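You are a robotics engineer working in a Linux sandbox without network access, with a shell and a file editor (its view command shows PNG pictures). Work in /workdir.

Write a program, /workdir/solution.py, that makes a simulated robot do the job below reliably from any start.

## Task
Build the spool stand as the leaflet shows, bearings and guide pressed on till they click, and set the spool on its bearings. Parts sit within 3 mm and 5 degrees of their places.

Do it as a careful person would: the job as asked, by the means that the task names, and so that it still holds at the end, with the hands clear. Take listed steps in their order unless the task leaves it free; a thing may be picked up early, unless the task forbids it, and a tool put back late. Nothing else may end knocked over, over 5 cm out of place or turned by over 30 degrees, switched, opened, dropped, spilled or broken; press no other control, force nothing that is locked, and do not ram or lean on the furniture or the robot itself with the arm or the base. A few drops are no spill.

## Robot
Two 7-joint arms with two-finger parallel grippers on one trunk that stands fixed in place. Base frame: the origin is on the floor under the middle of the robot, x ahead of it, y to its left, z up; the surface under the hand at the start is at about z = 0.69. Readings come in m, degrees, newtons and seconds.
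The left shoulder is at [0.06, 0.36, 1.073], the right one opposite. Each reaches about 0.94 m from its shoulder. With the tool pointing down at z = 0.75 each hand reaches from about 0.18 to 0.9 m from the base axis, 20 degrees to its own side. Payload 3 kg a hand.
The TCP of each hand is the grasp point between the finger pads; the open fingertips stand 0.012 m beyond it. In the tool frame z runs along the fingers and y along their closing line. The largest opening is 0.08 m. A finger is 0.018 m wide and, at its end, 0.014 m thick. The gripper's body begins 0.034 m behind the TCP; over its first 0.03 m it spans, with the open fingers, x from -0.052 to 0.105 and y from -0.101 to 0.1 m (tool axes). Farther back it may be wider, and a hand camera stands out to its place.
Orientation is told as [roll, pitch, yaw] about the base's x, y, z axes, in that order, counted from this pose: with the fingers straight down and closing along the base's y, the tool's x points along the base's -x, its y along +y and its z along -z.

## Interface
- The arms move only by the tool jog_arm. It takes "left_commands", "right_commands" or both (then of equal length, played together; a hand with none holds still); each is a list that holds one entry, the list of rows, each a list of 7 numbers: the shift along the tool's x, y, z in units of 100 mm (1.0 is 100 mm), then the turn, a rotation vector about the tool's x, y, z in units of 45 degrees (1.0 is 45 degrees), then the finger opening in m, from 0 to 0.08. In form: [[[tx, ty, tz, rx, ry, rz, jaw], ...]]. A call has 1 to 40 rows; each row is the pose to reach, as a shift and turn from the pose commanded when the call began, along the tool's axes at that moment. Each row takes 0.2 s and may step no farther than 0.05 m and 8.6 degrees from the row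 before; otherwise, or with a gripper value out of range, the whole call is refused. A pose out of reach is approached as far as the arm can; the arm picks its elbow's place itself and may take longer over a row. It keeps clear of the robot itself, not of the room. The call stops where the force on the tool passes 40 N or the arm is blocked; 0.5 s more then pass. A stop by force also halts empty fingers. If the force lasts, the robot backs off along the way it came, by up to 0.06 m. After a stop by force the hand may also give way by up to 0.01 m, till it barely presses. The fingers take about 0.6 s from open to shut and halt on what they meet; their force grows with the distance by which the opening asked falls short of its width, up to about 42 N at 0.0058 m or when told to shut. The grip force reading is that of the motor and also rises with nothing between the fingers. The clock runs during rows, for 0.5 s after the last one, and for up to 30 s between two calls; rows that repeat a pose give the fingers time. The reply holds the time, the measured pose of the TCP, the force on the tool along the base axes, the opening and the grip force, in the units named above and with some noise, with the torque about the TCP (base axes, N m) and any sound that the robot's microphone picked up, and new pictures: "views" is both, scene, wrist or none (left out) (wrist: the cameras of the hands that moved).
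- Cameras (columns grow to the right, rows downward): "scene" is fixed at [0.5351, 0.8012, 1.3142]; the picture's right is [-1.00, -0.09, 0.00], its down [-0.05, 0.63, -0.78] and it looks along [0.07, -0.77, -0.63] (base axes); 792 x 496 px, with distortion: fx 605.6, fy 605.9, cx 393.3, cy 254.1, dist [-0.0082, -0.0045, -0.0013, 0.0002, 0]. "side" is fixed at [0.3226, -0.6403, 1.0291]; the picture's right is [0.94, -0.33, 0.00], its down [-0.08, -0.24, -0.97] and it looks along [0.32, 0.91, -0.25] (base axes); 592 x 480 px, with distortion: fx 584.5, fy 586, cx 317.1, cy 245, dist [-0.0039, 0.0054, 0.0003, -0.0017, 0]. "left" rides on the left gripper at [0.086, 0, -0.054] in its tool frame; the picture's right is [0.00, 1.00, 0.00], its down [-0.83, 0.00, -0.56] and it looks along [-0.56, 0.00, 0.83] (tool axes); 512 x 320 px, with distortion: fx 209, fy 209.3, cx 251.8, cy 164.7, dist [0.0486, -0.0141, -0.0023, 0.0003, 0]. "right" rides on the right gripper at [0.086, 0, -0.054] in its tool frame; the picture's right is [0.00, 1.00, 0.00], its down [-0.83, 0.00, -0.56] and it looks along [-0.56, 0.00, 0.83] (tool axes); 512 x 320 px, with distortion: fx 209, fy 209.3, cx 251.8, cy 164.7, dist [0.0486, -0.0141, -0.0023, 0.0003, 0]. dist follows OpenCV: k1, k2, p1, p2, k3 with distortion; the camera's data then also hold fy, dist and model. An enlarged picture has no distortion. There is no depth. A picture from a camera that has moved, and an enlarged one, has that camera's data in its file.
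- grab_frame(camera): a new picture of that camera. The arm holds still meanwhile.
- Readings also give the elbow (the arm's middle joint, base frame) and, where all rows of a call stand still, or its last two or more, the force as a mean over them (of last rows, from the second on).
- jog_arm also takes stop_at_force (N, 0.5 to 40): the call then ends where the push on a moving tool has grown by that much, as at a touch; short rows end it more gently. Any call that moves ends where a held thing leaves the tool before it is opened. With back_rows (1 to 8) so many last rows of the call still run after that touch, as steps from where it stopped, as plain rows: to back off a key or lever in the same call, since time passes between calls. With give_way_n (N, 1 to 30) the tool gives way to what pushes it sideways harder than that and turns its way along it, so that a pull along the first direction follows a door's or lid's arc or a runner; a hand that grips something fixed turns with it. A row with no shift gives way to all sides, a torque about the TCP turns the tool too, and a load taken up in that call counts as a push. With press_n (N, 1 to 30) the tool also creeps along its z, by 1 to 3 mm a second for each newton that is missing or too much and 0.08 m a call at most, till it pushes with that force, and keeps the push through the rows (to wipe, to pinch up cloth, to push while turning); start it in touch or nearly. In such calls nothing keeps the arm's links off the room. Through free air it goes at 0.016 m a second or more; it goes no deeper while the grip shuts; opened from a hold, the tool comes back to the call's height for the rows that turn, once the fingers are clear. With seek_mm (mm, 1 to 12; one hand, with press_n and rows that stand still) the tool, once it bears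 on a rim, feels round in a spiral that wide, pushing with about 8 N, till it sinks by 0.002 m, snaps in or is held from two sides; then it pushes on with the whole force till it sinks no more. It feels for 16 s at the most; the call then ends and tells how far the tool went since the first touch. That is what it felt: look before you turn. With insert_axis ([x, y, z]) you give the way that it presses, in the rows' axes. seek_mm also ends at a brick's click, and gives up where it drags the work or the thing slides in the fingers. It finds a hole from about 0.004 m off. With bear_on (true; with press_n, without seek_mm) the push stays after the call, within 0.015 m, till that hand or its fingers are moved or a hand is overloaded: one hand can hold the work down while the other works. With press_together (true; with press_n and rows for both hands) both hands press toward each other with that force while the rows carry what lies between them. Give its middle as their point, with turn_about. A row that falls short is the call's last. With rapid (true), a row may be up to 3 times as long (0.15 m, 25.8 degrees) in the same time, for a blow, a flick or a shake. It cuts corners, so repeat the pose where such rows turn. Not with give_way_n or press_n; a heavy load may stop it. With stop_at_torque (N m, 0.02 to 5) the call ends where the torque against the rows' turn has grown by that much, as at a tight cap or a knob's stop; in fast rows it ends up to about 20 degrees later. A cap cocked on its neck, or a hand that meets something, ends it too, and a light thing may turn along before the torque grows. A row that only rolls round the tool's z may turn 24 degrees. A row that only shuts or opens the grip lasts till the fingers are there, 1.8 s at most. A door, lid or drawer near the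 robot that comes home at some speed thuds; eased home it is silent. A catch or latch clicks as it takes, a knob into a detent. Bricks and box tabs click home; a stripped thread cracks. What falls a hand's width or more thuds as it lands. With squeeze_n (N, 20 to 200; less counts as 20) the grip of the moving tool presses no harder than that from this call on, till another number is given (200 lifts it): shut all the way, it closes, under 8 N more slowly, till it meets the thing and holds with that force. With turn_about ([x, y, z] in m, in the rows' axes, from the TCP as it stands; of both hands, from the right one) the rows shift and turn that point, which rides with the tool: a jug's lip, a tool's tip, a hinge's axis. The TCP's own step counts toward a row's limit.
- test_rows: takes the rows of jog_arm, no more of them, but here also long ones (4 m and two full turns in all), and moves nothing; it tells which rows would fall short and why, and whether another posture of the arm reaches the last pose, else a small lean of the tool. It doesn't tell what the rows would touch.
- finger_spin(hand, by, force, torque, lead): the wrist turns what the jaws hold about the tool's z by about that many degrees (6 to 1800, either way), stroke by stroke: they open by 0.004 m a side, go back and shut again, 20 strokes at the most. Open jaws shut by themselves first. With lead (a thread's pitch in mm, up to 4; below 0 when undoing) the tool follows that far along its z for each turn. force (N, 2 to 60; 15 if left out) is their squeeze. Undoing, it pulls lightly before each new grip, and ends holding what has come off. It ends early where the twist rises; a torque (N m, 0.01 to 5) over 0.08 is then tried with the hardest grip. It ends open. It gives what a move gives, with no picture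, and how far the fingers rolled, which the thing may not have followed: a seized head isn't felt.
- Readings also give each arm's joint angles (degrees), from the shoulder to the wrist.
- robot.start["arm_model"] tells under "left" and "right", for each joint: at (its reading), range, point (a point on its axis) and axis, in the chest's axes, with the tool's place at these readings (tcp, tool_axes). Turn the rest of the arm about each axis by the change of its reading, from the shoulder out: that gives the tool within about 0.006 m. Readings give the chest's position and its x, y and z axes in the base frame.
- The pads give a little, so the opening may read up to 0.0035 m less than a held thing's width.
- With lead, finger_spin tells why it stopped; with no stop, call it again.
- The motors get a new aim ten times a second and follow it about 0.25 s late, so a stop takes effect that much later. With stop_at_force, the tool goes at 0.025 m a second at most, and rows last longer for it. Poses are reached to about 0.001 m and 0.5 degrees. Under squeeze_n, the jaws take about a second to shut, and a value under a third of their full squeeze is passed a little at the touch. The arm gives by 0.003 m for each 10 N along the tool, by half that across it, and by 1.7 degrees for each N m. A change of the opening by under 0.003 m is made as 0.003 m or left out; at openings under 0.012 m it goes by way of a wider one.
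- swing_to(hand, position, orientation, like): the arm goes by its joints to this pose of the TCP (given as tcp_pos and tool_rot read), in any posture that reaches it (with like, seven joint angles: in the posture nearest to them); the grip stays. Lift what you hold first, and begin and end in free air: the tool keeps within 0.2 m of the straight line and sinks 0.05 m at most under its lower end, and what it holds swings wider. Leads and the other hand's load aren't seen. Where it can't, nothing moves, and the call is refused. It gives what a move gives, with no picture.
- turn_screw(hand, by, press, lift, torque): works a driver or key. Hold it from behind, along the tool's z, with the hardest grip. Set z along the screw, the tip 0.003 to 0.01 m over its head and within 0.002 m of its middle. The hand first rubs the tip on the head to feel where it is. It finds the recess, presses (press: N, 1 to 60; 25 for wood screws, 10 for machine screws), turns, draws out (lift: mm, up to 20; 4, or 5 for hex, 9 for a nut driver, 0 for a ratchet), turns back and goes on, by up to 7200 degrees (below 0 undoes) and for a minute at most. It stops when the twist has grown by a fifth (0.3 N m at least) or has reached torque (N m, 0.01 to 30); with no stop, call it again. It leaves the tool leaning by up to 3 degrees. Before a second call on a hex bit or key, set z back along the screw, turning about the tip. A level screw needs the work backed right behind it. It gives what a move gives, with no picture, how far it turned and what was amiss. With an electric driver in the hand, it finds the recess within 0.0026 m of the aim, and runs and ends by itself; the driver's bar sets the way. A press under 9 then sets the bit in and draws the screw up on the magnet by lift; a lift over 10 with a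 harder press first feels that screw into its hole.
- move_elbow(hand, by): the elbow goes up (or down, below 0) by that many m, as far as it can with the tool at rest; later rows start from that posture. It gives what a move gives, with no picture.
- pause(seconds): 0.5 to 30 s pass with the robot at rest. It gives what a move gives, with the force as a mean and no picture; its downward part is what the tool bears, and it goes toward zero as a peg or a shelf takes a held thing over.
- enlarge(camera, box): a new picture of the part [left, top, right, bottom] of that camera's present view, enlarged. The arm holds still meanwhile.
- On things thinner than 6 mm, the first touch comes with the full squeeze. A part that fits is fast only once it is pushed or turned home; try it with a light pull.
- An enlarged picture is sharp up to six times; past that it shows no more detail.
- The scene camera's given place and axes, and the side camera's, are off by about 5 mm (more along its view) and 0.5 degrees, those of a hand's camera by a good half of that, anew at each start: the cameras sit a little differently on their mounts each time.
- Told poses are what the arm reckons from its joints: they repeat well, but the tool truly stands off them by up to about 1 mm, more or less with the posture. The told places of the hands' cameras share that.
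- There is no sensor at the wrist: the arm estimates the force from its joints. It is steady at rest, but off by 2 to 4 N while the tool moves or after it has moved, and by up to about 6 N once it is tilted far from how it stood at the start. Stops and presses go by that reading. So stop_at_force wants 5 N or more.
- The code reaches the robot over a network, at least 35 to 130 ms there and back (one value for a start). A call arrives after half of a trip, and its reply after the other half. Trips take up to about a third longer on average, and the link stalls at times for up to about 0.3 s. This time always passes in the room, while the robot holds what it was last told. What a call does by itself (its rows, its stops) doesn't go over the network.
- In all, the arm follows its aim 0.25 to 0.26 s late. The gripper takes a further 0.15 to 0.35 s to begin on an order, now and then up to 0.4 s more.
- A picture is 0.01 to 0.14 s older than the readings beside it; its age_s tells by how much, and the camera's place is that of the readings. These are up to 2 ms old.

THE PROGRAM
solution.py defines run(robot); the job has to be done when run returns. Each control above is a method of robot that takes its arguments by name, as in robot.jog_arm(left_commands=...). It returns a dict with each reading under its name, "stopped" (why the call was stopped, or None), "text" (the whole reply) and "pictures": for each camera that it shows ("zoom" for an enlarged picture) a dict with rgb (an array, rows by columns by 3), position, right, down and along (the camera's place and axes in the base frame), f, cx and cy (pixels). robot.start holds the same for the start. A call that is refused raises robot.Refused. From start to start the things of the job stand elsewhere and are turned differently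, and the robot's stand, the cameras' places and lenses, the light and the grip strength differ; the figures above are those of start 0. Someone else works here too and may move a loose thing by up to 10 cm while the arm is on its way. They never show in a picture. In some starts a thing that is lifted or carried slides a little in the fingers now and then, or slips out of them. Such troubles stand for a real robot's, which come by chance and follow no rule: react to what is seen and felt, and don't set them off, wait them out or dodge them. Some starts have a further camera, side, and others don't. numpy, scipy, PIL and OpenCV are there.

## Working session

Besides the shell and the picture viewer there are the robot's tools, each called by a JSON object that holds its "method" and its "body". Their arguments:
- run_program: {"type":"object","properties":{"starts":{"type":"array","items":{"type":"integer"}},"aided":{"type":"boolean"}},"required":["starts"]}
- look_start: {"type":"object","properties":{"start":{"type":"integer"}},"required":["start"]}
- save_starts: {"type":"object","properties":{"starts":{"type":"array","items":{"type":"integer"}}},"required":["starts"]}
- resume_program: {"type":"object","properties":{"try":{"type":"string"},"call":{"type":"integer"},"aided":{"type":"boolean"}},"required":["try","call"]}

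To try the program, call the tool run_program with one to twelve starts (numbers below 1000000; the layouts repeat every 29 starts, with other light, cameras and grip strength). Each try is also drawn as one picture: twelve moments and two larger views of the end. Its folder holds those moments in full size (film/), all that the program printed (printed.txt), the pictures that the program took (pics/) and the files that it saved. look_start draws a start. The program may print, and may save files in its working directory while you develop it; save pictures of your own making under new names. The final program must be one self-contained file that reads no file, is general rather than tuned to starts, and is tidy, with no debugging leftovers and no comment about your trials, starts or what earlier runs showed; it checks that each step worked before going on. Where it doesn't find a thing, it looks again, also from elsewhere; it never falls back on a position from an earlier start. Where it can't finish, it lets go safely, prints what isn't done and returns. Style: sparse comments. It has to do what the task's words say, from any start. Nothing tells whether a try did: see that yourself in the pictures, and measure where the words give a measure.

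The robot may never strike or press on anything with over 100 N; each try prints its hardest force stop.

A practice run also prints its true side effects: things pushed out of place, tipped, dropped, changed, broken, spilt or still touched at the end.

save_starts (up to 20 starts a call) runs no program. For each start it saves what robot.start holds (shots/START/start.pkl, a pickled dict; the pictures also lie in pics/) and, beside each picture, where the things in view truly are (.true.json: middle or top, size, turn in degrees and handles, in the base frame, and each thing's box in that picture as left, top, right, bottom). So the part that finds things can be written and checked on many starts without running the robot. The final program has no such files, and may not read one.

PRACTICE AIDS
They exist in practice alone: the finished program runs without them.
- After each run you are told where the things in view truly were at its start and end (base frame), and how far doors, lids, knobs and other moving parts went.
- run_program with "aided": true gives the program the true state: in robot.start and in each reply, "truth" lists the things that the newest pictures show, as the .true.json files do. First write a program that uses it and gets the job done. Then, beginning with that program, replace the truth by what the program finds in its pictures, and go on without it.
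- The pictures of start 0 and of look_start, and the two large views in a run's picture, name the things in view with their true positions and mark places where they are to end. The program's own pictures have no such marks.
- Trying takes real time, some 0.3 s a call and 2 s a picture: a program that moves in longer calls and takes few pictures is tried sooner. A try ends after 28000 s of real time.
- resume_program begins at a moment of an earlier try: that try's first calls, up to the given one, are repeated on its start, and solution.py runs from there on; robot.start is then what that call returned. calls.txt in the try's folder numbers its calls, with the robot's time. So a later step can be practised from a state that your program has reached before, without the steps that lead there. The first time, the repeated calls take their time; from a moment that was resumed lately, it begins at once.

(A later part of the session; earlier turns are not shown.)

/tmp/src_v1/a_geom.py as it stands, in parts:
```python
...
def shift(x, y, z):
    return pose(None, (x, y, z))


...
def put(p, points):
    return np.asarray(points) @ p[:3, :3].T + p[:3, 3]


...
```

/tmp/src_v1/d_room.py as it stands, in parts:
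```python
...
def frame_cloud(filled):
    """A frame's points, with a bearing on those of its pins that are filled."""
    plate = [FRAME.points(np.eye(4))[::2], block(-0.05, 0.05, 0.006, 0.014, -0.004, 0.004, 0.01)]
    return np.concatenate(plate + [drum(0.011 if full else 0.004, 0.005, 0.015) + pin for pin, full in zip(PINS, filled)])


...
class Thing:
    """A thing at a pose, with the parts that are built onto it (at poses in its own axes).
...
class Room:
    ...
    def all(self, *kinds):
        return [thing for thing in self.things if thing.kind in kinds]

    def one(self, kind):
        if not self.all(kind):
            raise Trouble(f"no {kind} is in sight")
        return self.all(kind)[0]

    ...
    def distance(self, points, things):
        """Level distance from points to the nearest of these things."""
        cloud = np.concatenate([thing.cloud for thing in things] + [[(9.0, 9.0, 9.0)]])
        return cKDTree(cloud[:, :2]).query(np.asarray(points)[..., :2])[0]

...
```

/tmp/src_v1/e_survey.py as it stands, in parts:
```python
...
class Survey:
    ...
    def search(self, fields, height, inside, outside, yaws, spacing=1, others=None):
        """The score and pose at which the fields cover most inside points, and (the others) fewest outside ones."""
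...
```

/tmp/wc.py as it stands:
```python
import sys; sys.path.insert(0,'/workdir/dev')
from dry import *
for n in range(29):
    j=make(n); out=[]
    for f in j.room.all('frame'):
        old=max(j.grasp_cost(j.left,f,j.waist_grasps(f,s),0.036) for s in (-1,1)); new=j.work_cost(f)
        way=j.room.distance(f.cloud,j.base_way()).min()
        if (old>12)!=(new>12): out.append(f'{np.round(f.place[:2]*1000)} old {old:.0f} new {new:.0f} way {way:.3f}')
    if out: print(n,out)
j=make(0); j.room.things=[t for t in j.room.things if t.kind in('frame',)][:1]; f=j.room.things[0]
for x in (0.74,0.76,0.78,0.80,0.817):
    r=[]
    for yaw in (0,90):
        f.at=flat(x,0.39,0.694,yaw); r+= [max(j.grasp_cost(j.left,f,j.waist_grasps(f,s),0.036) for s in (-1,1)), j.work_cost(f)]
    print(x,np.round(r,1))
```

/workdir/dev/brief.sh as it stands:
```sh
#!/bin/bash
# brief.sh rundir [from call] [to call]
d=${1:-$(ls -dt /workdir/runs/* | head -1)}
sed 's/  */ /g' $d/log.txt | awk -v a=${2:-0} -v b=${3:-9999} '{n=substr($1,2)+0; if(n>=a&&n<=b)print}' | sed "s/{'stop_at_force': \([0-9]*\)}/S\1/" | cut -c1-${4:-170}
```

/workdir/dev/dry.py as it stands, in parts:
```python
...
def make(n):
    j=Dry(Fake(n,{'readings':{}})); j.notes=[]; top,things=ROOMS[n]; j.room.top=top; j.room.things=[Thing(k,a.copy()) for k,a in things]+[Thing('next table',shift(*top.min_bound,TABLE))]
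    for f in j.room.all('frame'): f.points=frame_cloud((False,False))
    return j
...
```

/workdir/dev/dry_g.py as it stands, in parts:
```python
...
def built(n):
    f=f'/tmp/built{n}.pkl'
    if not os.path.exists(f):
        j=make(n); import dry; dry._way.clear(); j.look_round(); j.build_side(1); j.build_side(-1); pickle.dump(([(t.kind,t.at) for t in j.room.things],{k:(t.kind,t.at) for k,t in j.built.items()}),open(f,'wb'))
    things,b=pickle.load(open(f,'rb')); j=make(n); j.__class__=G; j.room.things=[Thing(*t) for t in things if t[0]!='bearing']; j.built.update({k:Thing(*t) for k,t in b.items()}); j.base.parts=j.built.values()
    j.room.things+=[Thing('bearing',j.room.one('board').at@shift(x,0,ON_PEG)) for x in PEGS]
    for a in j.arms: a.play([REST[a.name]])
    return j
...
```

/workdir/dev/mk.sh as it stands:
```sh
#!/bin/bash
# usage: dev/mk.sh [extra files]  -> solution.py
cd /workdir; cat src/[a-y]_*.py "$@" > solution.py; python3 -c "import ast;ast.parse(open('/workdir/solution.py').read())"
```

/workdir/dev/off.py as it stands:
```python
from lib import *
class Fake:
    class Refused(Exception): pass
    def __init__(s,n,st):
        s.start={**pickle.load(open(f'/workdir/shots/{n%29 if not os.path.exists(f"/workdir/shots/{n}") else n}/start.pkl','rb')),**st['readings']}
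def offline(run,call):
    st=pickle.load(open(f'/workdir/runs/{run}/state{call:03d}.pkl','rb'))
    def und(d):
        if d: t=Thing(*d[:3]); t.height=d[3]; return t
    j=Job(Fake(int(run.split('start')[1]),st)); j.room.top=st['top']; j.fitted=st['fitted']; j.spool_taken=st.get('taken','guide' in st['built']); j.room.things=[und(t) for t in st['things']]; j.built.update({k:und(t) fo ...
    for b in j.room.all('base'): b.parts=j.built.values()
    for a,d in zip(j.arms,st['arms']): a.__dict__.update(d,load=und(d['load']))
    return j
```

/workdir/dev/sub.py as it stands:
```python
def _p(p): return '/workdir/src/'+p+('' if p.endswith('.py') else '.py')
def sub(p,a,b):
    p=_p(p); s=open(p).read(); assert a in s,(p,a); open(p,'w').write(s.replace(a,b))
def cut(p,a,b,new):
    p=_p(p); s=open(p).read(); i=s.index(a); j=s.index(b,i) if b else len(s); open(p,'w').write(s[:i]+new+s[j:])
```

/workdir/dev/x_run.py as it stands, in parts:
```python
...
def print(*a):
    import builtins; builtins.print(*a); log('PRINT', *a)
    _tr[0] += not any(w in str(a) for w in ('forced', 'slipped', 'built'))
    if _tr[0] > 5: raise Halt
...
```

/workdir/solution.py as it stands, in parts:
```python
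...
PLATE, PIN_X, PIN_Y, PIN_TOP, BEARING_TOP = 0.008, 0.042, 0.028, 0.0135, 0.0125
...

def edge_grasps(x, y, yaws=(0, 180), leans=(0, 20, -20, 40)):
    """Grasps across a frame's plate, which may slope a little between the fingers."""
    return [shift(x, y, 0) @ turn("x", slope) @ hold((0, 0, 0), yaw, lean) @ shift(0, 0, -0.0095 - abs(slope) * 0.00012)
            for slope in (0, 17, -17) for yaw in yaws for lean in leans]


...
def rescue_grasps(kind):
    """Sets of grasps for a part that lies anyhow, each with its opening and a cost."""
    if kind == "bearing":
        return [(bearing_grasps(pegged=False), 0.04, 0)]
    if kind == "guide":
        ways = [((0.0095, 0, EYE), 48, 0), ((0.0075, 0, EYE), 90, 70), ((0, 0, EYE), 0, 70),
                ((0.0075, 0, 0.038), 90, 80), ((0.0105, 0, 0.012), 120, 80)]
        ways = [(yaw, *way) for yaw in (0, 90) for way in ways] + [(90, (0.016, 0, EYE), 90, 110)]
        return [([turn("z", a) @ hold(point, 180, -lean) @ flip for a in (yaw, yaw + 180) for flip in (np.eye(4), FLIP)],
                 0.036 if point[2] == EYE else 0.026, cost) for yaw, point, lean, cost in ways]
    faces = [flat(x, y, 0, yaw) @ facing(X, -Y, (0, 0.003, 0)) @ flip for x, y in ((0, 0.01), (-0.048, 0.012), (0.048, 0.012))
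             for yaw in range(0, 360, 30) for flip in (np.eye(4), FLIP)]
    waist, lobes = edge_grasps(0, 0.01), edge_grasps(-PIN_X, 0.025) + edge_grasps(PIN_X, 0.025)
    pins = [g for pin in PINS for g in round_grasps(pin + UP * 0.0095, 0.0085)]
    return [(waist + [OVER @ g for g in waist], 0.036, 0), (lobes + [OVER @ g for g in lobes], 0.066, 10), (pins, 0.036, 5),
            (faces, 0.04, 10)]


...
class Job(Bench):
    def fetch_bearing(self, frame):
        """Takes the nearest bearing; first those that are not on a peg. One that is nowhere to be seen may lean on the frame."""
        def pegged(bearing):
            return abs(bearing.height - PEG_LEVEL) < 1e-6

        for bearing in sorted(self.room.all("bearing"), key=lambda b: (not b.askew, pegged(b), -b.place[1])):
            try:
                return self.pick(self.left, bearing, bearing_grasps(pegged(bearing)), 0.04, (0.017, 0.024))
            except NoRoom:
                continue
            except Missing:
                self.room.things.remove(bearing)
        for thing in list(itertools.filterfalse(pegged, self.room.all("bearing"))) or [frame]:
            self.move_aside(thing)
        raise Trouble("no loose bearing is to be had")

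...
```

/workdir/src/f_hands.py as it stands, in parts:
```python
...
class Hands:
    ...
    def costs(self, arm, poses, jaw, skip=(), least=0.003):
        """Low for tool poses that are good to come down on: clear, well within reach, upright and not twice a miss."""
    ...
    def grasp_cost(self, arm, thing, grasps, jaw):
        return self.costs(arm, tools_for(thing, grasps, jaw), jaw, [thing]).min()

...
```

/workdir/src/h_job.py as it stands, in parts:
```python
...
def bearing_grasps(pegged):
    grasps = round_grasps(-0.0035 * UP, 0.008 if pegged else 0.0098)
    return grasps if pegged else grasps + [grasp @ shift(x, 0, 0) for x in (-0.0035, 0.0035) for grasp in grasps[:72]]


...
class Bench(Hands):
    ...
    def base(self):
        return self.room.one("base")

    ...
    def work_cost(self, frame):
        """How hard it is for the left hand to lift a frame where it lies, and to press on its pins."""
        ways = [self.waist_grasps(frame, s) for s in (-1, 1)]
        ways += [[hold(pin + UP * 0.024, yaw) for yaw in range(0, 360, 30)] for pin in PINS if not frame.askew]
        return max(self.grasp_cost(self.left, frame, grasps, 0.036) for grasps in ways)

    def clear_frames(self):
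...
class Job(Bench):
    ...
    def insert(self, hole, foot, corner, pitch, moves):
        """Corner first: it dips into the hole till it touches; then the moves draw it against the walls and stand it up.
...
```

```bash
cd /workdir/dev; cat > e1.py <<'EOF'
from sub import *
sub('h_job', 'def edge_grasps(x, y, yaws=(0, 180), leans=(0, 20, -20, 40)):', 'def edge_grasps(x, y, yaws=(0, 180), leans=(0, 20, -20, 40), slopes=(0, 17, -17)):')
sub('h_job', 'for slope in (0, 17, -17) for yaw', 'for slope in slopes for yaw')
sub('h_job', 'waist, lobes = edge_grasps(0, 0.01), edge_grasps(-PIN_X, 0.025) + edge_grasps(PIN_X, 0.025)',
    'waist, lobes = edge_grasps(0, 0.01), [g for x in (-PIN_X, PIN_X) for g in edge_grasps(x, 0.025, slopes=[0])]')
sub('h_job', '''"""Takes the nearest bearing; first those that are not on a peg. One that is nowhere to be seen may lean on the frame."""''',
 '''"""Takes the nearest bearing, loose ones first. Where none shows, it moves the frame: one may lean on that."""''')
EOF
python3 e1.py; ./mk.sh src/z_run.py; cd ..; cp solution.py dev/final_v2.py; md5sum solution.py; diff dev/final_v1.py solution.py | grep -c '^[<>]'; python3 -m pyflakes solution.py 2>/dev/null; awk 'length>132' solution.py | wc -l; tail -6 solution.py
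```

```text
596b4d52b7be0b41c947c8c5f6f7d301  solution.py
73
0
        self.withdraw()
        print("Not done: " + ", ".join(name for name, _ in steps) if steps else "The stand is built and carries the spool.")


def run(robot):
    Job(robot).work()
```

{"method": "run_program", "body": {"starts": [149,150,151,152,153,154,155,156,157,158,159,160]}}

```text
start 149: the program ran to its end; ended at 1282 s after 520 calls; force stops 0; side effects: none; picture: runs/077_start149/film.png
truly, at the start (base frame, m): stand base middle [0.772, 0.064, 0.698], turned 122.0 degrees; side frame middle [0.609, 0.29, 0.699], turned -84.0 degrees; side frame middle [0.819, 0.317, 0.699], turned -95.0 degrees; sample spool middle [0.746, -0.135, 0.766], turned -8.0 degrees; ball bearing middle [0.595, 0.149, 0.705], turned -86.0 degrees; ball bearing middle [0.599, 0.096, 0.705], turned -86.0 degrees; ball bearing middle [0.603, 0.043, 0.705], turned -86.0 degrees; ball bearing middle [0.607, -0.009, 0.705], turned -86.0 degrees; filament guide middle [0.61, -0.062, 0.733], turned -86.0 degrees; spool cradle middle [0.746, -0.135, 0.698], turned -8.0 degrees; peg board middle [0.603, 0.043, 0.699], turned -86.0 degrees
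truly, at the end (base frame, m): stand base middle [0.744, 0.308, 0.698], turned 124.0 degrees; side frame middle [0.77, 0.311, 0.721], turned -56.0 degrees; side frame middle [0.731, 0.285, 0.721], turned 124.0 degrees; sample spool middle [0.75, 0.297, 0.793], turned -56.0 degrees; ball bearing middle [0.758, 0.252, 0.724], turned 124.0 degrees; ball bearing middle [0.711, 0.322, 0.724], turned 124.0 degrees; ball bearing middle [0.744, 0.344, 0.724], turned -57.0 degrees; ball bearing middle [0.791, 0.274, 0.724], turned -56.0 degrees; filament guide middle [0.705, 0.366, 0.735], turned -57.0 degrees
the first frame: the frame slipped out of the left hand
the first frame: the frame slipped out of the left hand
the first frame: the frame slipped out of the left hand
The stand is built and carries the spool.

start 150: the program ran to its end; ended at 1082 s after 444 calls; force stops 0; side effects: none; picture: runs/077_start150/film.png
truly, at the start (base frame, m): stand base middle [0.816, 0.171, 0.698], turned 132.0 degrees; side frame middle [0.583, 0.298, 0.699], turned 66.0 degrees; side frame middle [0.717, 0.348, 0.699], turned 8.0 degrees; sample spool middle [0.768, -0.08, 0.766], turned 1.0 degrees; ball bearing middle [0.609, 0.132, 0.705], turned -83.0 degrees; ball bearing middle [0.615, 0.08, 0.705], turned -83.0 degrees; ball bearing middle [0.622, 0.027, 0.705], turned -83.0 degrees; ball bearing middle [0.629, -0.025, 0.705], turned -83.0 degrees; filament guide middle [0.636, -0.078, 0.733], turned -83.0 degrees; peg board middle [0.622, 0.027, 0.699], turned -83.0 degrees; spool cradle middle [0.768, -0.08, 0.698], turned 1.0 degrees
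truly, at the end (base frame, m): stand base middle [0.734, 0.296, 0.698], turned 135.0 degrees; side frame middle [0.759, 0.304, 0.721], turned -45.0 degrees; side frame middle [0.726, 0.271, 0.721], turned 135.0 degrees; sample spool middle [0.743, 0.287, 0.793], turned -45.0 degrees; ball bearing middle [0.758, 0.244, 0.724], turned 135.0 degrees; ball bearing middle [0.699, 0.303, 0.724], turned 135.0 degrees; ball bearing middle [0.727, 0.331, 0.724], turned 135.0 degrees; ball bearing middle [0.786, 0.272, 0.724], turned 135.0 degrees; filament guide middle [0.684, 0.345, 0.735], turned -45.0 degrees
the first frame: the frame slipped out of the left hand
the first frame: the frame slipped out of the left hand
The stand is built and carries the spool.

start 151: the program ran to its end; ended at 714 s after 298 calls; force stops 0; side effects: none; picture: runs/077_start151/film.png
truly, at the start (base frame, m): stand base middle [0.711, 0.027, 0.698], turned -171.0 degrees; side frame middle [0.507, 0.163, 0.699], turned -105.0 degrees; side frame middle [0.662, 0.179, 0.699], turned 18.0 degrees; sample spool middle [0.697, -0.184, 0.766], turned -27.0 degrees; ball bearing middle [0.556, 0.021, 0.705], turned -89.0 degrees; ball bearing middle [0.557, -0.032, 0.705], turned -89.0 degrees; ball bearing middle [0.558, -0.085, 0.705], turned -89.0 degrees; ball bearing middle [0.559, -0.138, 0.705], turned -89.0 degrees; filament guide middle [0.56, -0.191, 0.733], turned -89.0 degrees; peg board middle [0.558, -0.085, 0.699], turned -89.0 degrees; spool cradle middle [0.697, -0.184, 0.698], turned -27.0 degrees
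truly, at the end (base frame, m): stand base middle [0.631, 0.213, 0.698], turned -177.0 degrees; side frame middle [0.644, 0.191, 0.721], turned -177.0 degrees; side frame middle [0.642, 0.237, 0.721], turned 3.0 degrees; sample spool middle [0.643, 0.214, 0.793], turned 3.0 degrees; ball bearing middle [0.686, 0.196, 0.724], turned -177.0 degrees; ball bearing middle [0.602, 0.192, 0.724], turned -177.0 degrees; ball bearing middle [0.6, 0.232, 0.724], turned 3.0 degrees; ball bearing middle [0.684, 0.236, 0.724], turned 12.0 degrees; filament guide middle [0.561, 0.21, 0.735], turned -177.0 degrees
truly, parts that move: spare teaching panel stop button slides from 0 (shut) to 5 (open) mm: 0 at the start, 0 to 0 on the way, 0 at the end
The stand is built and carries the spool.

start 152: the program ran to its end; ended at 3594 s after 1428 calls; force stops 0; side effects: none; picture: runs/077_start152/film.png
truly, at the start (base frame, m): stand base middle [0.772, -0.007, 0.698], turned -68.0 degrees; side frame middle [0.639, 0.235, 0.699], turned -76.0 degrees; side frame middle [0.777, 0.171, 0.699], turned -70.0 degrees; sample spool middle [0.733, -0.226, 0.766], turned -10.0 degrees; ball bearing middle [0.604, 0.066, 0.705], turned -96.0 degrees; ball bearing middle [0.599, 0.013, 0.705], turned -96.0 degrees; ball bearing middle [0.594, -0.04, 0.705], turned -96.0 degrees; ball bearing middle [0.588, -0.092, 0.705], turned -96.0 degrees; filament guide middle [0.583, -0.145, 0.733], turned -96.0 degrees; peg board middle [0.594, -0.04, 0.699], turned -96.0 degrees; spool cradle middle [0.733, -0.226, 0.698], turned -10.0 degrees
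truly, at the end (base frame, m): stand base middle [0.73, 0.253, 0.698], turned -65.0 degrees; side frame middle [0.746, 0.274, 0.721], turned -65.0 degrees; side frame middle [0.674, 0.661, 0.699], turned 60.0 degrees; sample spool middle [0.733, -0.226, 0.766], turned -10.0 degrees; ball bearing middle [0.725, 0.311, 0.724], turned -65.0 degrees; ball bearing middle [0.761, 0.234, 0.724], turned -65.0 degrees; ball bearing middle [0.65, 0.626, 0.703], turned 30.0 degrees; ball bearing middle [0.692, 0.681, 0.701], turned -14.0 degrees; filament guide middle [0.583, -0.145, 0.733], turned -96.0 degrees
truly, parts that move: spare teaching panel stop button slides from 0 (shut) to 5 (open) mm: 0 at the start, 0 to 0 on the way, 0 at the end
the first frame: the frame is not where it was
the first frame: the frame slipped out of the left hand
the second frame: the bearing slipped out of the left hand
the second frame: the bearing slipped out of the left hand
the second frame: the frame slipped out of the left hand
the second frame: the frame slipped out of the left hand
the second frame: no loose bearing is to be had
the second frame: no loose bearing is to be had
the second frame: no loose bearing is to be had
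the second frame: no loose bearing is to be had
the second frame: no loose bearing is to be had
the second frame: no loose bearing is to be had
the second frame: the frame slipped out of the left hand
the second frame: no loose bearing is to be had
the second frame: no loose bearing is to be had
the second frame: the frame slipped out of the left hand
Not done: the second frame, the guide, the spool

start 153: the program ran to its end; ended at 737 s after 307 calls; force stops 0; side effects: none; picture: runs/077_start153/film.png
truly, at the start (base frame, m): stand base middle [0.796, 0.066, 0.698], turned 139.0 degrees; side frame middle [0.627, 0.285, 0.699], turned 101.0 degrees; side frame middle [0.766, 0.285, 0.699], turned 90.0 degrees; sample spool middle [0.807, -0.09, 0.766], turned -22.0 degrees; ball bearing middle [0.663, 0.053, 0.705], turned -102.0 degrees; ball bearing middle [0.652, 0.001, 0.705], turned -102.0 degrees; ball bearing middle [0.641, -0.051, 0.705], turned -102.0 degrees; ball bearing middle [0.63, -0.103, 0.705], turned -102.0 degrees; filament guide middle [0.619, -0.155, 0.733], turned -102.0 degrees; peg board middle [0.641, -0.051, 0.699], turned -102.0 degrees; spool cradle middle [0.807, -0.09, 0.698], turned -22.0 degrees
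truly, at the end (base frame, m): stand base middle [0.729, 0.273, 0.698], turned 140.0 degrees; side frame middle [0.723, 0.248, 0.721], turned 140.0 degrees; side frame middle [0.753, 0.284, 0.721], turned -40.0 degrees; sample spool middle [0.739, 0.266, 0.793], turned -40.0 degrees; ball bearing middle [0.758, 0.224, 0.724], turned -40.0 degrees; ball bearing middle [0.693, 0.278, 0.724], turned -40.0 degrees; ball bearing middle [0.719, 0.308, 0.724], turned 140.0 degrees; ball bearing middle [0.783, 0.254, 0.724], turned 140.0 degrees; filament guide middle [0.675, 0.318, 0.735], turned -39.0 degrees
The stand is built and carries the spool.

start 154: the program ran to its end; ended at 725 s after 305 calls; force stops 0; side effects: none; picture: runs/077_start154/film.png
truly, at the start (base frame, m): stand base middle [0.689, 0.125, 0.698], turned -11.0 degrees; side frame middle [0.554, 0.362, 0.699], turned -120.0 degrees; side frame middle [0.707, 0.27, 0.699], turned 38.0 degrees; sample spool middle [0.657, -0.064, 0.766], turned 4.0 degrees; ball bearing middle [0.53, 0.187, 0.705], turned -85.0 degrees; ball bearing middle [0.535, 0.135, 0.705], turned -85.0 degrees; ball bearing middle [0.539, 0.082, 0.705], turned -85.0 degrees; ball bearing middle [0.543, 0.029, 0.705], turned -85.0 degrees; filament guide middle [0.547, -0.024, 0.733], turned -85.0 degrees; spool cradle middle [0.657, -0.064, 0.698], turned 4.0 degrees; peg board middle [0.539, 0.082, 0.699], turned -85.0 degrees
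truly, at the end (base frame, m): stand base middle [0.674, 0.291, 0.698], turned -36.0 degrees; side frame middle [0.679, 0.317, 0.721], turned -36.0 degrees; side frame middle [0.651, 0.279, 0.721], turned 144.0 degrees; sample spool middle [0.665, 0.299, 0.793], turned -36.0 degrees; ball bearing middle [0.642, 0.339, 0.724], turned -37.0 degrees; ball bearing middle [0.71, 0.289, 0.724], turned -37.0 degrees; ball bearing middle [0.687, 0.258, 0.724], turned -37.0 degrees; ball bearing middle [0.619, 0.307, 0.724], turned 149.0 degrees; filament guide middle [0.731, 0.25, 0.735], turned -37.0 degrees; roller middle [0.765, -0.489, 0.749], turned -90.0 degrees; roller middle [0.771, -0.541, 0.749], turned -90.0 degrees
The stand is built and carries the spool.

start 155: the program ran to its end; ended at 909 s after 371 calls; force stops 0; side effects: none; picture: runs/077_start155/film.png
truly, at the start (base frame, m): stand base middle [0.736, 0.056, 0.698], turned 10.0 degrees; side frame middle [0.591, 0.372, 0.699], turned 46.0 degrees; side frame middle [0.672, 0.22, 0.699], turned 155.0 degrees; sample spool middle [0.779, -0.057, 0.766], turned -8.0 degrees; ball bearing middle [0.581, 0.096, 0.705], turned -90.0 degrees; ball bearing middle [0.581, 0.043, 0.705], turned -90.0 degrees; ball bearing middle [0.58, -0.01, 0.705], turned -90.0 degrees; ball bearing middle [0.58, -0.063, 0.705], turned -90.0 degrees; filament guide middle [0.58, -0.116, 0.733], turned -90.0 degrees; peg board middle [0.58, -0.01, 0.699], turned -90.0 degrees; spool cradle middle [0.779, -0.057, 0.698], turned -8.0 degrees
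truly, at the end (base frame, m): stand base middle [0.714, 0.201, 0.698], turned 23.0 degrees; side frame middle [0.712, 0.174, 0.721], turned -157.0 degrees; side frame middle [0.694, 0.218, 0.721], turned 23.0 degrees; sample spool middle [0.703, 0.196, 0.793], turned 23.0 degrees; ball bearing middle [0.75, 0.194, 0.724], turned 21.0 degrees; ball bearing middle [0.672, 0.162, 0.724], turned -40.0 degrees; ball bearing middle [0.657, 0.198, 0.724], turned -157.0 degrees; ball bearing middle [0.734, 0.23, 0.724], turned 1.0 degrees; filament guide middle [0.779, 0.228, 0.735], turned -157.0 degrees
truly, parts that move: spare teaching panel stop button slides from 0 (shut) to 5 (open) mm: 0 at the start, 0 to 0 on the way, 0 at the end
the first frame: the frame slipped out of the left hand
The stand is built and carries the spool.

start 156: the program ran to its end; ended at 804 s after 324 calls; force stops 0; side effects: none; picture: runs/077_start156/film.png
truly, at the start (base frame, m): stand base middle [0.755, 0.095, 0.698], turned -87.0 degrees; side frame middle [0.637, 0.295, 0.699], turned -91.0 degrees; side frame middle [0.745, 0.309, 0.699], turned -86.0 degrees; sample spool middle [0.769, -0.118, 0.766], turned -2.0 degrees; ball bearing middle [0.62, 0.157, 0.705], turned -82.0 degrees; ball bearing middle [0.627, 0.104, 0.705], turned -82.0 degrees; ball bearing middle [0.635, 0.052, 0.705], turned -82.0 degrees; ball bearing middle [0.642, -0.001, 0.705], turned -82.0 degrees; filament guide middle [0.65, -0.053, 0.733], turned -82.0 degrees; spool cradle middle [0.769, -0.118, 0.698], turned -2.0 degrees; peg board middle [0.635, 0.052, 0.699], turned -82.0 degrees
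truly, at the end (base frame, m): stand base middle [0.669, 0.317, 0.698], turned -82.0 degrees; side frame middle [0.644, 0.325, 0.721], turned 98.0 degrees; side frame middle [0.691, 0.332, 0.721], turned -82.0 degrees; sample spool middle [0.668, 0.329, 0.793], turned 98.0 degrees; ball bearing middle [0.681, 0.373, 0.724], turned -82.0 degrees; ball bearing middle [0.693, 0.29, 0.724], turned -82.0 degrees; ball bearing middle [0.654, 0.284, 0.724], turned 98.0 degrees; ball bearing middle [0.642, 0.368, 0.724], turned 98.0 degrees; filament guide middle [0.679, 0.248, 0.735], turned -82.0 degrees
The stand is built and carries the spool.

start 157: the program ran to its end; ended at 1498 s after 624 calls; force stops 0; side effects: none; picture: runs/077_start157/film.png
truly, at the start (base frame, m): stand base middle [0.799, 0.036, 0.698], turned 87.0 degrees; side frame middle [0.642, 0.294, 0.699], turned -91.0 degrees; side frame middle [0.8, 0.223, 0.699], turned 61.0 degrees; sample spool middle [0.748, -0.149, 0.766], turned 13.0 degrees; ball bearing middle [0.626, 0.012, 0.705], turned -89.0 degrees; ball bearing middle [0.627, -0.041, 0.705], turned -89.0 degrees; ball bearing middle [0.628, -0.094, 0.705], turned -89.0 degrees; ball bearing middle [0.629, -0.147, 0.705], turned -89.0 degrees; filament guide middle [0.63, -0.2, 0.733], turned -89.0 degrees; peg board middle [0.628, -0.094, 0.699], turned -89.0 degrees; spool cradle middle [0.748, -0.149, 0.698], turned 13.0 degrees
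truly, at the end (base frame, m): stand base middle [0.7, 0.139, 0.698], turned 92.0 degrees; side frame middle [0.724, 0.128, 0.721], turned -88.0 degrees; side frame middle [0.677, 0.126, 0.721], turned 92.0 degrees; sample spool middle [0.701, 0.127, 0.793], turned 92.0 degrees; ball bearing middle [0.683, 0.084, 0.724], turned -91.0 degrees; ball bearing middle [0.68, 0.168, 0.724], turned -91.0 degrees; ball bearing middle [0.719, 0.169, 0.724], turned -88.0 degrees; ball bearing middle [0.721, 0.085, 0.724], turned -88.0 degrees; filament guide middle [0.698, 0.209, 0.735], turned -88.0 degrees
the first frame: the frame is not where it was
the second frame: the frame slipped out of the left hand
the second frame: the frame slipped out of the left hand
the second frame: the frame slipped out of the left hand
the second frame: the frame slipped out of the left hand
The stand is built and carries the spool.

start 158: the program ran to its end; ended at 1121 s after 453 calls; force stops 0; side effects: none; picture: runs/077_start158/film.png
truly, at the start (base frame, m): stand base middle [0.798, -0.074, 0.698], turned -147.0 degrees; side frame middle [0.601, 0.175, 0.699], turned -93.0 degrees; side frame middle [0.748, 0.109, 0.699], turned -135.0 degrees; sample spool middle [0.775, -0.268, 0.766], turned -9.0 degrees; ball bearing middle [0.619, -0.03, 0.705], turned -87.0 degrees; ball bearing middle [0.623, -0.083, 0.705], turned -87.0 degrees; ball bearing middle [0.626, -0.136, 0.705], turned -87.0 degrees; ball bearing middle [0.629, -0.189, 0.705], turned -87.0 degrees; filament guide middle [0.632, -0.242, 0.733], turned -87.0 degrees; peg board middle [0.626, -0.136, 0.699], turned -87.0 degrees; spool cradle middle [0.775, -0.268, 0.698],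 turned -9.0 degrees
truly, at the end (base frame, m): stand base middle [0.704, 0.121, 0.698], turned 174.0 degrees; side frame middle [0.713, 0.096, 0.721], turned 174.0 degrees; side frame middle [0.718, 0.142, 0.721], turned -6.0 degrees; sample spool middle [0.716, 0.118, 0.793], turned 174.0 degrees; ball bearing middle [0.756, 0.095, 0.724], turned 174.0 degrees; ball bearing middle [0.672, 0.104, 0.724], turned 174.0 degrees; ball bearing middle [0.676, 0.143, 0.724], turned -7.0 degrees; ball bearing middle [0.76, 0.134, 0.724], turned -148.0 degrees; filament guide middle [0.634, 0.128, 0.735], turned -5.0 degrees
the first frame: the frame slipped out of the left hand
the second frame: the frame slipped out of the left hand
The stand is built and carries the spool.

start 159: the program ran to its end; ended at 919 s after 385 calls; force stops 0; side effects: none; picture: runs/077_start159/film.png
truly, at the start (base frame, m): stand base middle [0.743, -0.064, 0.698], turned -143.0 degrees; side frame middle [0.575, 0.138, 0.699], turned -79.0 degrees; side frame middle [0.809, 0.137, 0.699], turned -127.0 degrees; sample spool middle [0.776, -0.228, 0.766], turned -16.0 degrees; ball bearing middle [0.592, 0.0, 0.705], turned -95.0 degrees; ball bearing middle [0.588, -0.053, 0.705], turned -95.0 degrees; ball bearing middle [0.584, -0.106, 0.705], turned -95.0 degrees; ball bearing middle [0.58, -0.159, 0.705], turned -95.0 degrees; filament guide middle [0.575, -0.212, 0.733], turned -95.0 degrees; peg board middle [0.584, -0.106, 0.699], turned -95.0 degrees; spool cradle middle [0.776, -0.228, 0.698], turned -16.0 degrees
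truly, at the end (base frame, m): stand base middle [0.709, 0.166, 0.698], turned -134.0 degrees; side frame middle [0.7, 0.19, 0.721], turned 46.0 degrees; side frame middle [0.734, 0.158, 0.721], turned -134.0 degrees; sample spool middle [0.717, 0.174, 0.793], turned -134.0 degrees; ball bearing middle [0.76, 0.191, 0.724], turned -134.0 degrees; ball bearing middle [0.702, 0.13, 0.724], turned -134.0 degrees; ball bearing middle [0.674, 0.157, 0.724], turned 46.0 degrees; ball bearing middle [0.732, 0.218, 0.724], turned 46.0 degrees; filament guide middle [0.66, 0.115, 0.735], turned -134.0 degrees
truly, parts that move: spare teaching panel stop button slides from 0 (shut) to 5 (open) mm: 0 at the start, 0 to 0 on the way, 0 at the end
the second frame: the frame slipped out of the left hand
The stand is built and carries the spool.

start 160: the program ran to its end; ended at 958 s after 400 calls; force stops 0; side effects: none; picture: runs/077_start160/film.png
truly, at the start (base frame, m): stand base middle [0.809, -0.104, 0.698], turned 159.0 degrees; side frame middle [0.641, 0.193, 0.699], turned -96.0 degrees; side frame middle [0.728, 0.201, 0.699], turned -86.0 degrees; sample spool middle [0.815, -0.254, 0.766], turned -19.0 degrees; ball bearing middle [0.67, -0.018, 0.705], turned -95.0 degrees; ball bearing middle [0.665, -0.071, 0.705], turned -95.0 degrees; ball bearing middle [0.661, -0.124, 0.705], turned -95.0 degrees; ball bearing middle [0.656, -0.177, 0.705], turned -95.0 degrees; filament guide middle [0.651, -0.23, 0.733], turned -95.0 degrees; peg board middle [0.661, -0.124, 0.699], turned -95.0 degrees; spool cradle middle [0.815, -0.254, 0.698], turned -19.0 degrees
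truly, at the end (base frame, m): stand base middle [0.735, 0.252, 0.698], turned 165.0 degrees; side frame middle [0.74, 0.226, 0.721], turned 165.0 degrees; side frame middle [0.752, 0.271, 0.721], turned -15.0 degrees; sample spool middle [0.746, 0.249, 0.793], turned 165.0 degrees; ball bearing middle [0.782, 0.219, 0.724], turned 165.0 degrees; ball bearing middle [0.7, 0.24, 0.724], turned 165.0 degrees; ball bearing middle [0.711, 0.278, 0.724], turned -15.0 degrees; ball bearing middle [0.792, 0.257, 0.724], turned -15.0 degrees; filament guide middle [0.667, 0.269, 0.735], turned -14.0 degrees
the first frame: the frame is not where it was
The stand is built and carries the spool.
```

```bash
cd /workdir; R=runs/077_start152; ls $R; wc -l $R/calls.txt; head -3 $R/calls.txt; grep -n -i "left the\|slip\|leaves" runs/077_start1{49,50,52,57}/calls.txt | cut -c1-220 | head -20; ls $R/pics | tail -4
```

```text
calls.txt
film
film.png
pics
printed.txt
solution.py
1428 runs/077_start152/calls.txt
1 2.5 s jog_arm
2 4.6 s jog_arm
3 4.7 s enlarge
997_zoom.json
997_zoom.png
999_zoom.json
999_zoom.png
```

View /workdir/runs/077_start152/film.png

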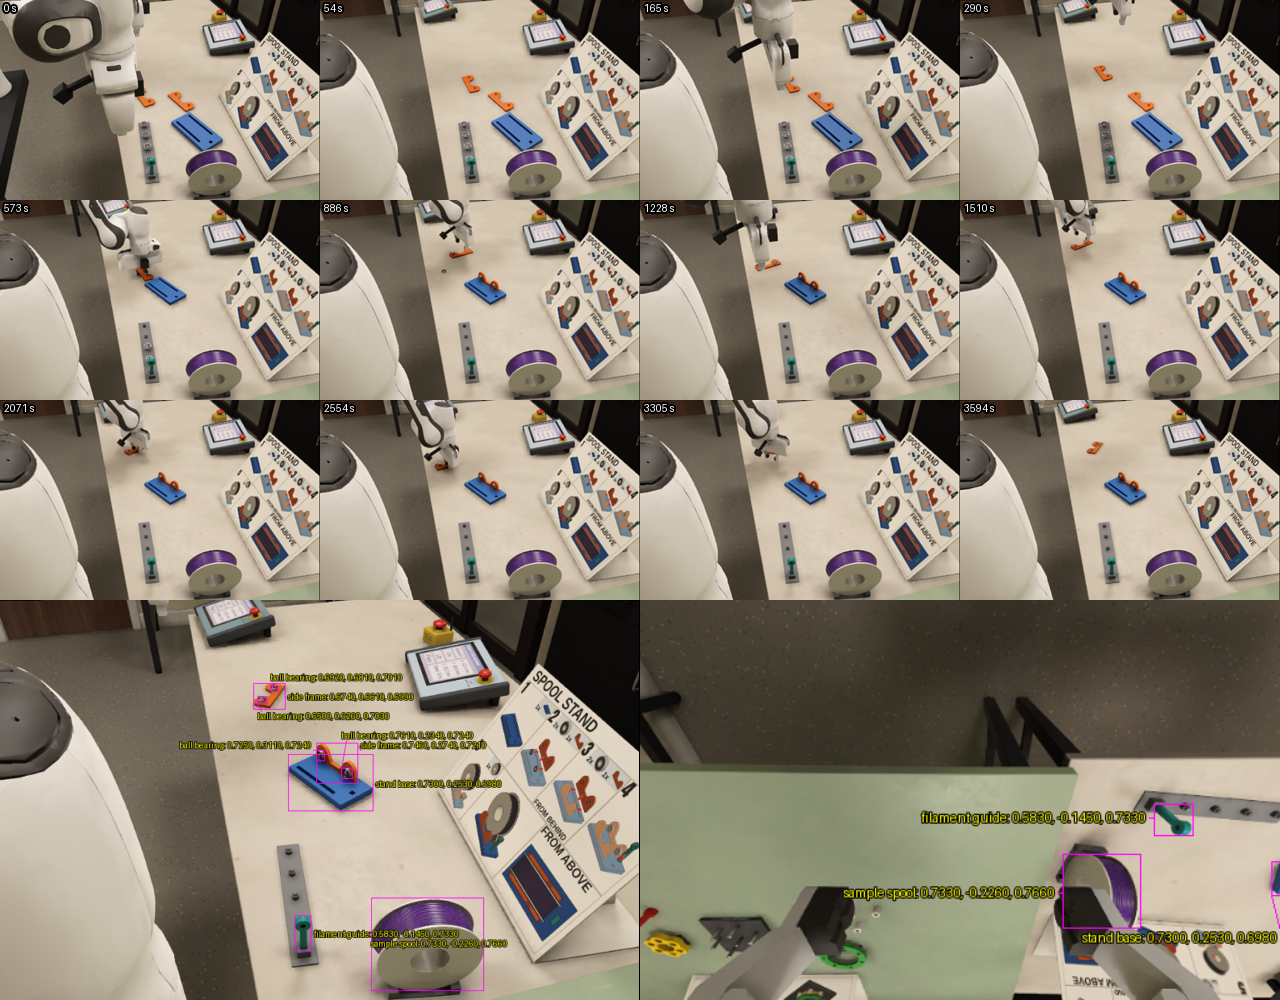

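```bash
cd /workdir; R=runs/077_start152; python3 - <<'EOF'
import glob,cv2,numpy as np,json,re
fs=sorted(glob.glob('/workdir/runs/077_start152/pics/*_zoom.png'),key=lambda f:int(re.search(r'(\d+)_zoom',f).group(1)))
print(len(fs)); sel=[]
for f in fs:
    im=cv2.imread(f).astype(int); o=((im[...,2]-im[...,0]>90)&(im[...,2]>im[...,1]+40)).mean()
    if o>0.003: sel.append((f,o))
print([(re.search(r'(\d+)_zoom',f).group(1),round(o,3)) for f,o in sel[-28:]])
tiles=[]
for f,o in sel[-16:]:
    im=cv2.resize(cv2.imread(f),(448,280)); cv2.putText(im,f[-14:-9],(5,18),0,0.6,(0,255,255),2); tiles.append(im)
cv2.imwrite('/tmp/m.png',np.vstack([np.hstack(tiles[i:i+4]) for i in range(0,16,4)]))
EOF
cat $R/pics/999_zoom.json
```

```text
434
[('1244', np.float64(0.048)), ('1251', np.float64(0.012)), ('1253', np.float64(0.026)), ('1270', np.float64(0.103)), ('1281', np.float64(0.1)), ('1306', np.float64(0.094)), ('1323', np.float64(0.006)), ('1324', np.float64(0.008)), ('1325', np.float64(0.025)), ('1329', np.float64(0.05)), ('1337', np.float64(0.054)), ('1339', np.float64(0.058)), ('1345', np.float64(0.016)), ('1347', np.float64(0.025)), ('1364', np.float64(0.101)), ('1375', np.float64(0.102)), ('1399', np.float64(0.095)), ('1415', np.float64(0.005)), ('1416', np.float64(0.007)), ('1417', np.float64(0.025)), ('1421', np.float64(0.075)), ('1430', np.float64(0.053)), ('1432', np.float64(0.06)), ('1438', np.float64(0.011)), ('1440', np.float64(0.025)), ('1457', np.float64(0.087)), ('1468', np.float64(0.103)), ('1492', np.float64(0.105))]
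{"position": [0.5035, 0.5327, 1.0538], "right": [-0.0016, 1.0, 0.0012], "down": [0.8271, 0.0006, 0.562], "along": [0.562, 0.0019, -0.8271], "f": 567.0, "cx": 280.5, "cy": 428.4, "age_s": 0.03}
```

View /tmp/m.png

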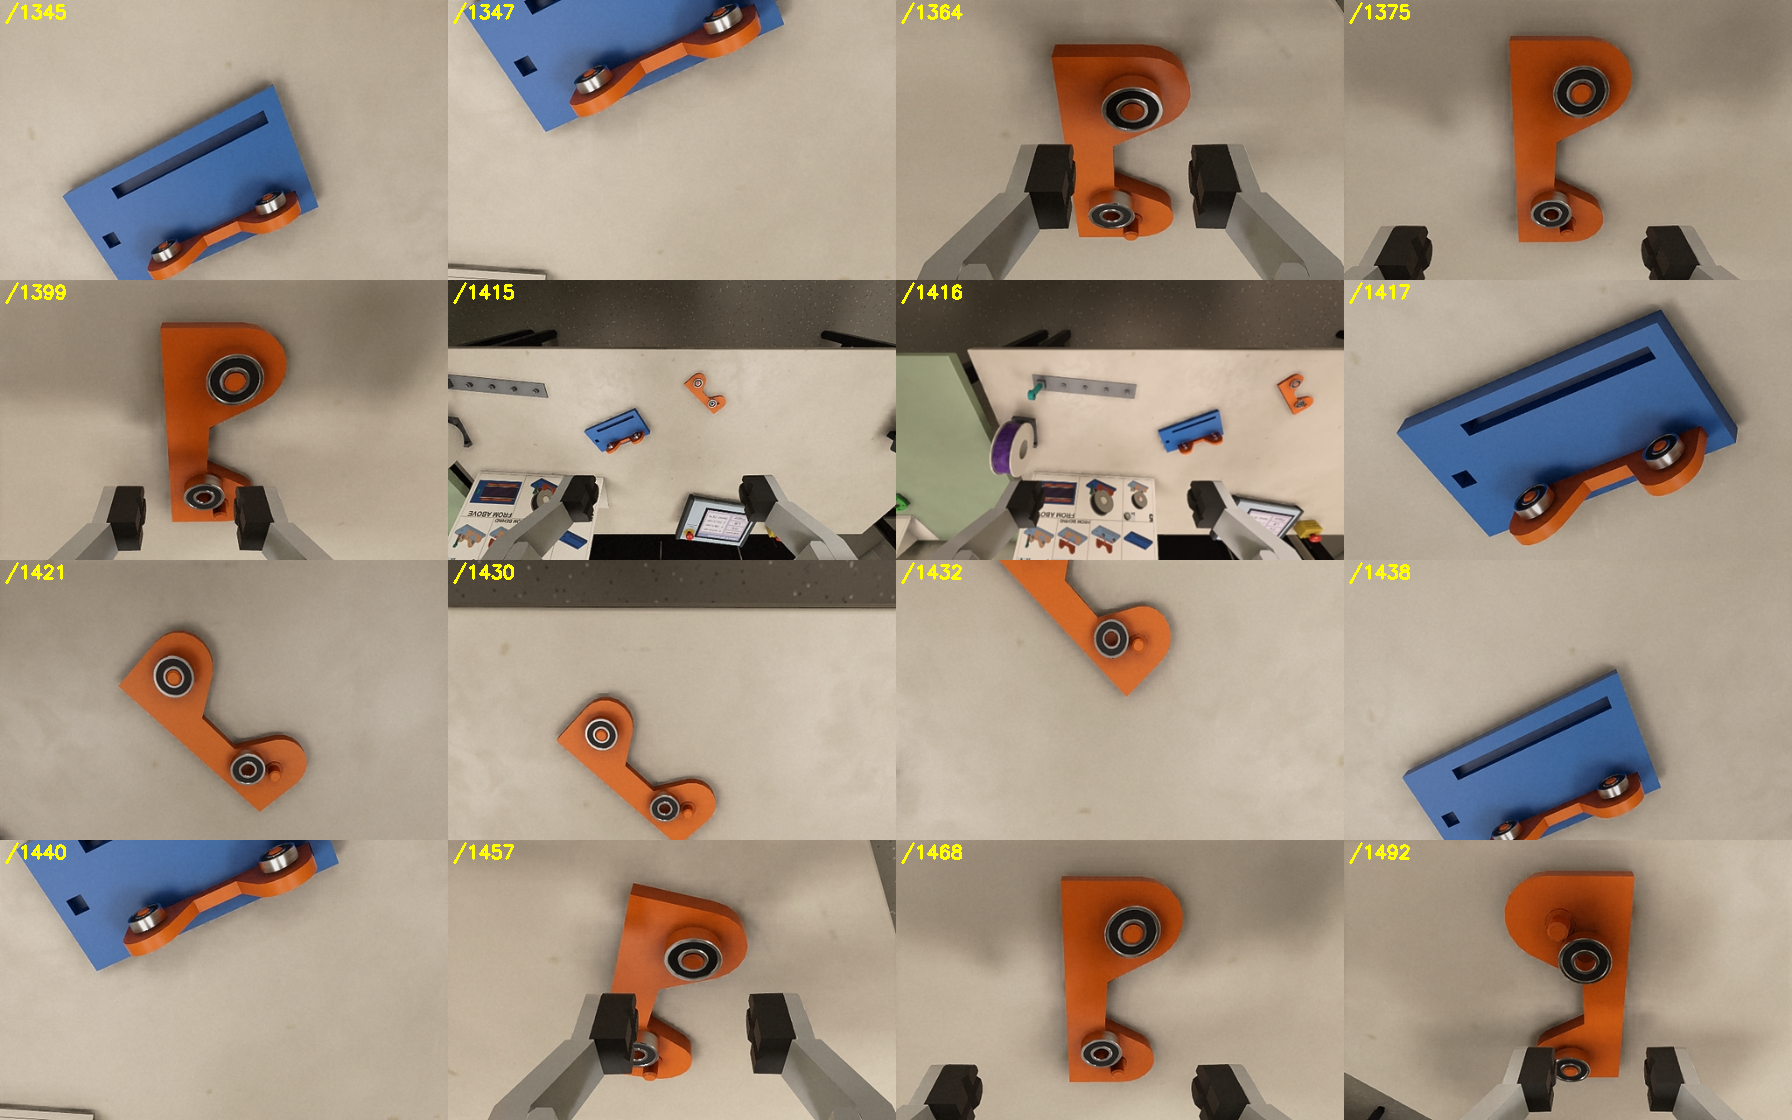

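```bash
cd /workdir/dev; cat > e1.py <<'EOF'
from sub import *
sub('h_job', '''        """How hard it is for the left hand to lift a frame where it lies, and to press on its pins."""
''', '''        """How hard it is for the left hand to lift a frame and to press on its pins. Bearings lying on it are taken first."""
        skip = [frame] + [bearing for bearing in self.room.all("bearing") if self.room.distance(bearing.place, [frame]) < 0.01]
''')
sub('h_job', '''        return max(self.grasp_cost(self.left, frame, grasps, 0.036) for grasps in ways)
''', '''        return max(self.costs(self.left, frame.level @ np.array(grasps), 0.036, skip).min() for grasps in ways)
''')
EOF
python3 e1.py; ./mk.sh; cat > /tmp/rider.py <<'EOF'
import sys; sys.path.insert(0,'/workdir/dev')
from dry import *
def und(d):
    t=Thing(*d[:3]); t.height=d[3]; return t
st=pickle.load(open('/workdir/runs/074_start148/state352.pkl','rb'))
for off in ((0.026,0.019),(0.042,0.011),(0.056,0.02),(0.0,0.01),(0.03,0.04),(0.042,0.046)):
    j=make(148%29); j.room.top=st['top']; j.room.things=[und(t) for t in st['things'] if t[0]!='bearing']; j.built.update({k:und(t) for k,t in st['built'].items()}); j.base.parts=j.built.values()
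    f=j.room.one('frame'); b=Thing('bearing',shift(*put(f.level,(*off,0.011)))); j.room.things.append(b)
    for a in j.arms: a.aim=a.pose
    c=j.work_cost(f); f.points=frame_cloud((True,False))
    print(off,'dist',round(float(j.room.distance(b.place,[f])),4),'work',round(c,1),'pick',round(j.grasp_cost(j.left,b,bearing_grasps(False),0.04),1))
EOF
OMP_NUM_THREADS=1 python3 /tmp/rider.py & OMP_NUM_THREADS=1 python3 /tmp/wc.py; wait
```

```text
(0.026, 0.019) dist 0.0059 work 3.1 pick 0.8
(0.042, 0.011) dist 0.0031 work 3.1 pick 1.0
(0.056, 0.02) dist 0.0042 work 3.1 pick 0.1
(0.0, 0.01) dist 0.006 work 3.1 pick 0.1
(0.03, 0.04) dist 0.0034 work 3.1 pick 0.1
(0.042, 0.046) dist 0.0039 work 3.1 pick 1.1
14 ['[789. 151.] old 7 new inf way 0.001']
0.74 [3.7 3.7 1.8 1.8]
0.76 [3.7 3.7 1.8 1.8]
0.78 [3.7 3.7 1.8 1.8]
0.8 [ 3.7 17.4  1.8  1.8]
0.817 [3.7 inf 1.8 1.8]
```

```bash
cd /workdir; dev/brief.sh runs/074_start141 164 168 150 | grep jog; dev/brief.sh runs/074_start141 235 239 150 | grep jog; for s in 149 157; do python3 - <<EOF
import glob,re,json
L=[l.split() for l in open('/workdir/runs/077_start$s/calls.txt')]
k=[i for i,l in enumerate(L) if l[3]=='move_elbow']
print($s,[(L[i][0],L[i][1]) for i in k][:30])
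EOF
done; grep -c slipped runs/07[0-7]*/printed.txt | grep -v ':0' | tr '\n' ' '
```

```text
[165] jog l t=411.7 [720.1 421.3 731.2] [ 0. -0.2 89.6] F [-0.7 1.7 0.6] w 0.0363 q [-23 95 66] 
[166] jog l t=414.6 [719.7 421.5 702.8] [ 0.1 -0.2 89.6] F [-1. 1. 1.3] w 0.0363 q [-21 93 65] S10 
[167] jog l t=416.2 [719.7 421.3 704.2] [ 0.1 -0.2 89.6] F [-2.3 0.8 0.8] w 0.0189 q [-21 93 65] 
[168] jog l t=417.6 [719.9 421. 725.3] [ 0. -0.2 89.6] F [-1.2 0.7 1.4] w 0.0 q [-22 95 66] stopped in row 5 (left hand): the held thing left the tool
[235] jog l t=579.2 [728.5 421.1 730.7] [ 0.3 0.1 88.9] F [-0.6 0.8 0.9] w 0.0355 q [-13 93 73] 
[236] jog l t=582.2 [727.9 421.3 703.4] [ 0.3 0.1 88.9] F [-2.1 1.7 0.1] w 0.0355 q [-12 91 72] S10 
[237] jog l t=583.8 [727.9 421.3 703.4] [ 0.3 0.1 88.9] F [-2.1 1.4 0.1] w 0.0189 q [-12 91 72] 
[238] jog l t=585.5 [727.8 421.4 728. ] [ 0.4 0.1 88.9] F [-1.3 0.6 0.3] w 0.0189 q [-13 93 72] 
[239] jog l t=587.6 [704. 394.8 730.3] [-1.5 7.2 58.6] F [-2. 1. 2.] w 0.0 q [-2 98 43] stopped in row 8 (left hand): the held thing left the tool; th
149 [('30', '68.3'), ('31', '69.1'), ('86', '204.2'), ('87', '205.1'), ('247', '620.6'), ('248', '621.4'), ('405', '1010.9'), ('517', '1273.9'), ('519', '1280.4')]
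157 [('23', '45.9'), ('24', '46.8'), ('273', '670.7'), ('274', '672.0'), ('328', '800.2'), ('329', '801.1'), ('402', '970.6'), ('403', '971.5'), ('458', '1096.2'), ('459', '1097.1'), ('620', '1487.4'), ('623', '1496.2')]
runs/070_start102/printed.txt:3 runs/070_start104/printed.txt:3 runs/070_start107/printed.txt:2 runs/071_start113/printed.txt:2 runs/071_start119/printed.txt:2 runs/071_start123/printed.txt:2 runs/072_start127/printed.txt:1 runs/072_start128/printed.txt:5 runs/072_start133/printed.txt:2 runs/072_start135/printed.txt:3 runs/074_start139/printed.txt:1 runs/074_start141/printed.txt:2 runs/074_start143/printed.txt:10 runs/074_start145/printed.txt:1 runs/074_start148/printed.txt:1 runs/077_start149/printed.txt:3 runs/077_start150/printed.txt:2 runs/077_start152/printed.txt:7 runs/077_start155/printed.txt:1 runs/077_start157/printed.txt:4 runs/077_start158/printed.txt:2 runs/077_start159/printed.txt:1 
```

```bash
cd /workdir; dev/mk.sh src/z_run.py; cp solution.py dev/final_v3.py; md5sum solution.py; diff dev/final_v2.py solution.py; awk 'length>132' solution.py | wc -l; grep -n "open(\|pickle\|truth\|/workdir" solution.py
```

```text
47b8378d95d8ef3cfb49865561cc63d7  solution.py
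1588c1588,1589
<         """How hard it is for the left hand to lift a frame where it lies, and to press on its pins."""
---
>         """How hard it is for the left hand to lift a frame and to press on its pins. Bearings lying on it are taken first."""
>         skip = [frame] + [bearing for bearing in self.room.all("bearing") if self.room.distance(bearing.place, [frame]) < 0.01]
1591c1592
<         return max(self.grasp_cost(self.left, frame, grasps, 0.036) for grasps in ways)
---
>         return max(self.costs(self.left, frame.level @ np.array(grasps), 0.036, skip).min() for grasps in ways)
0
```

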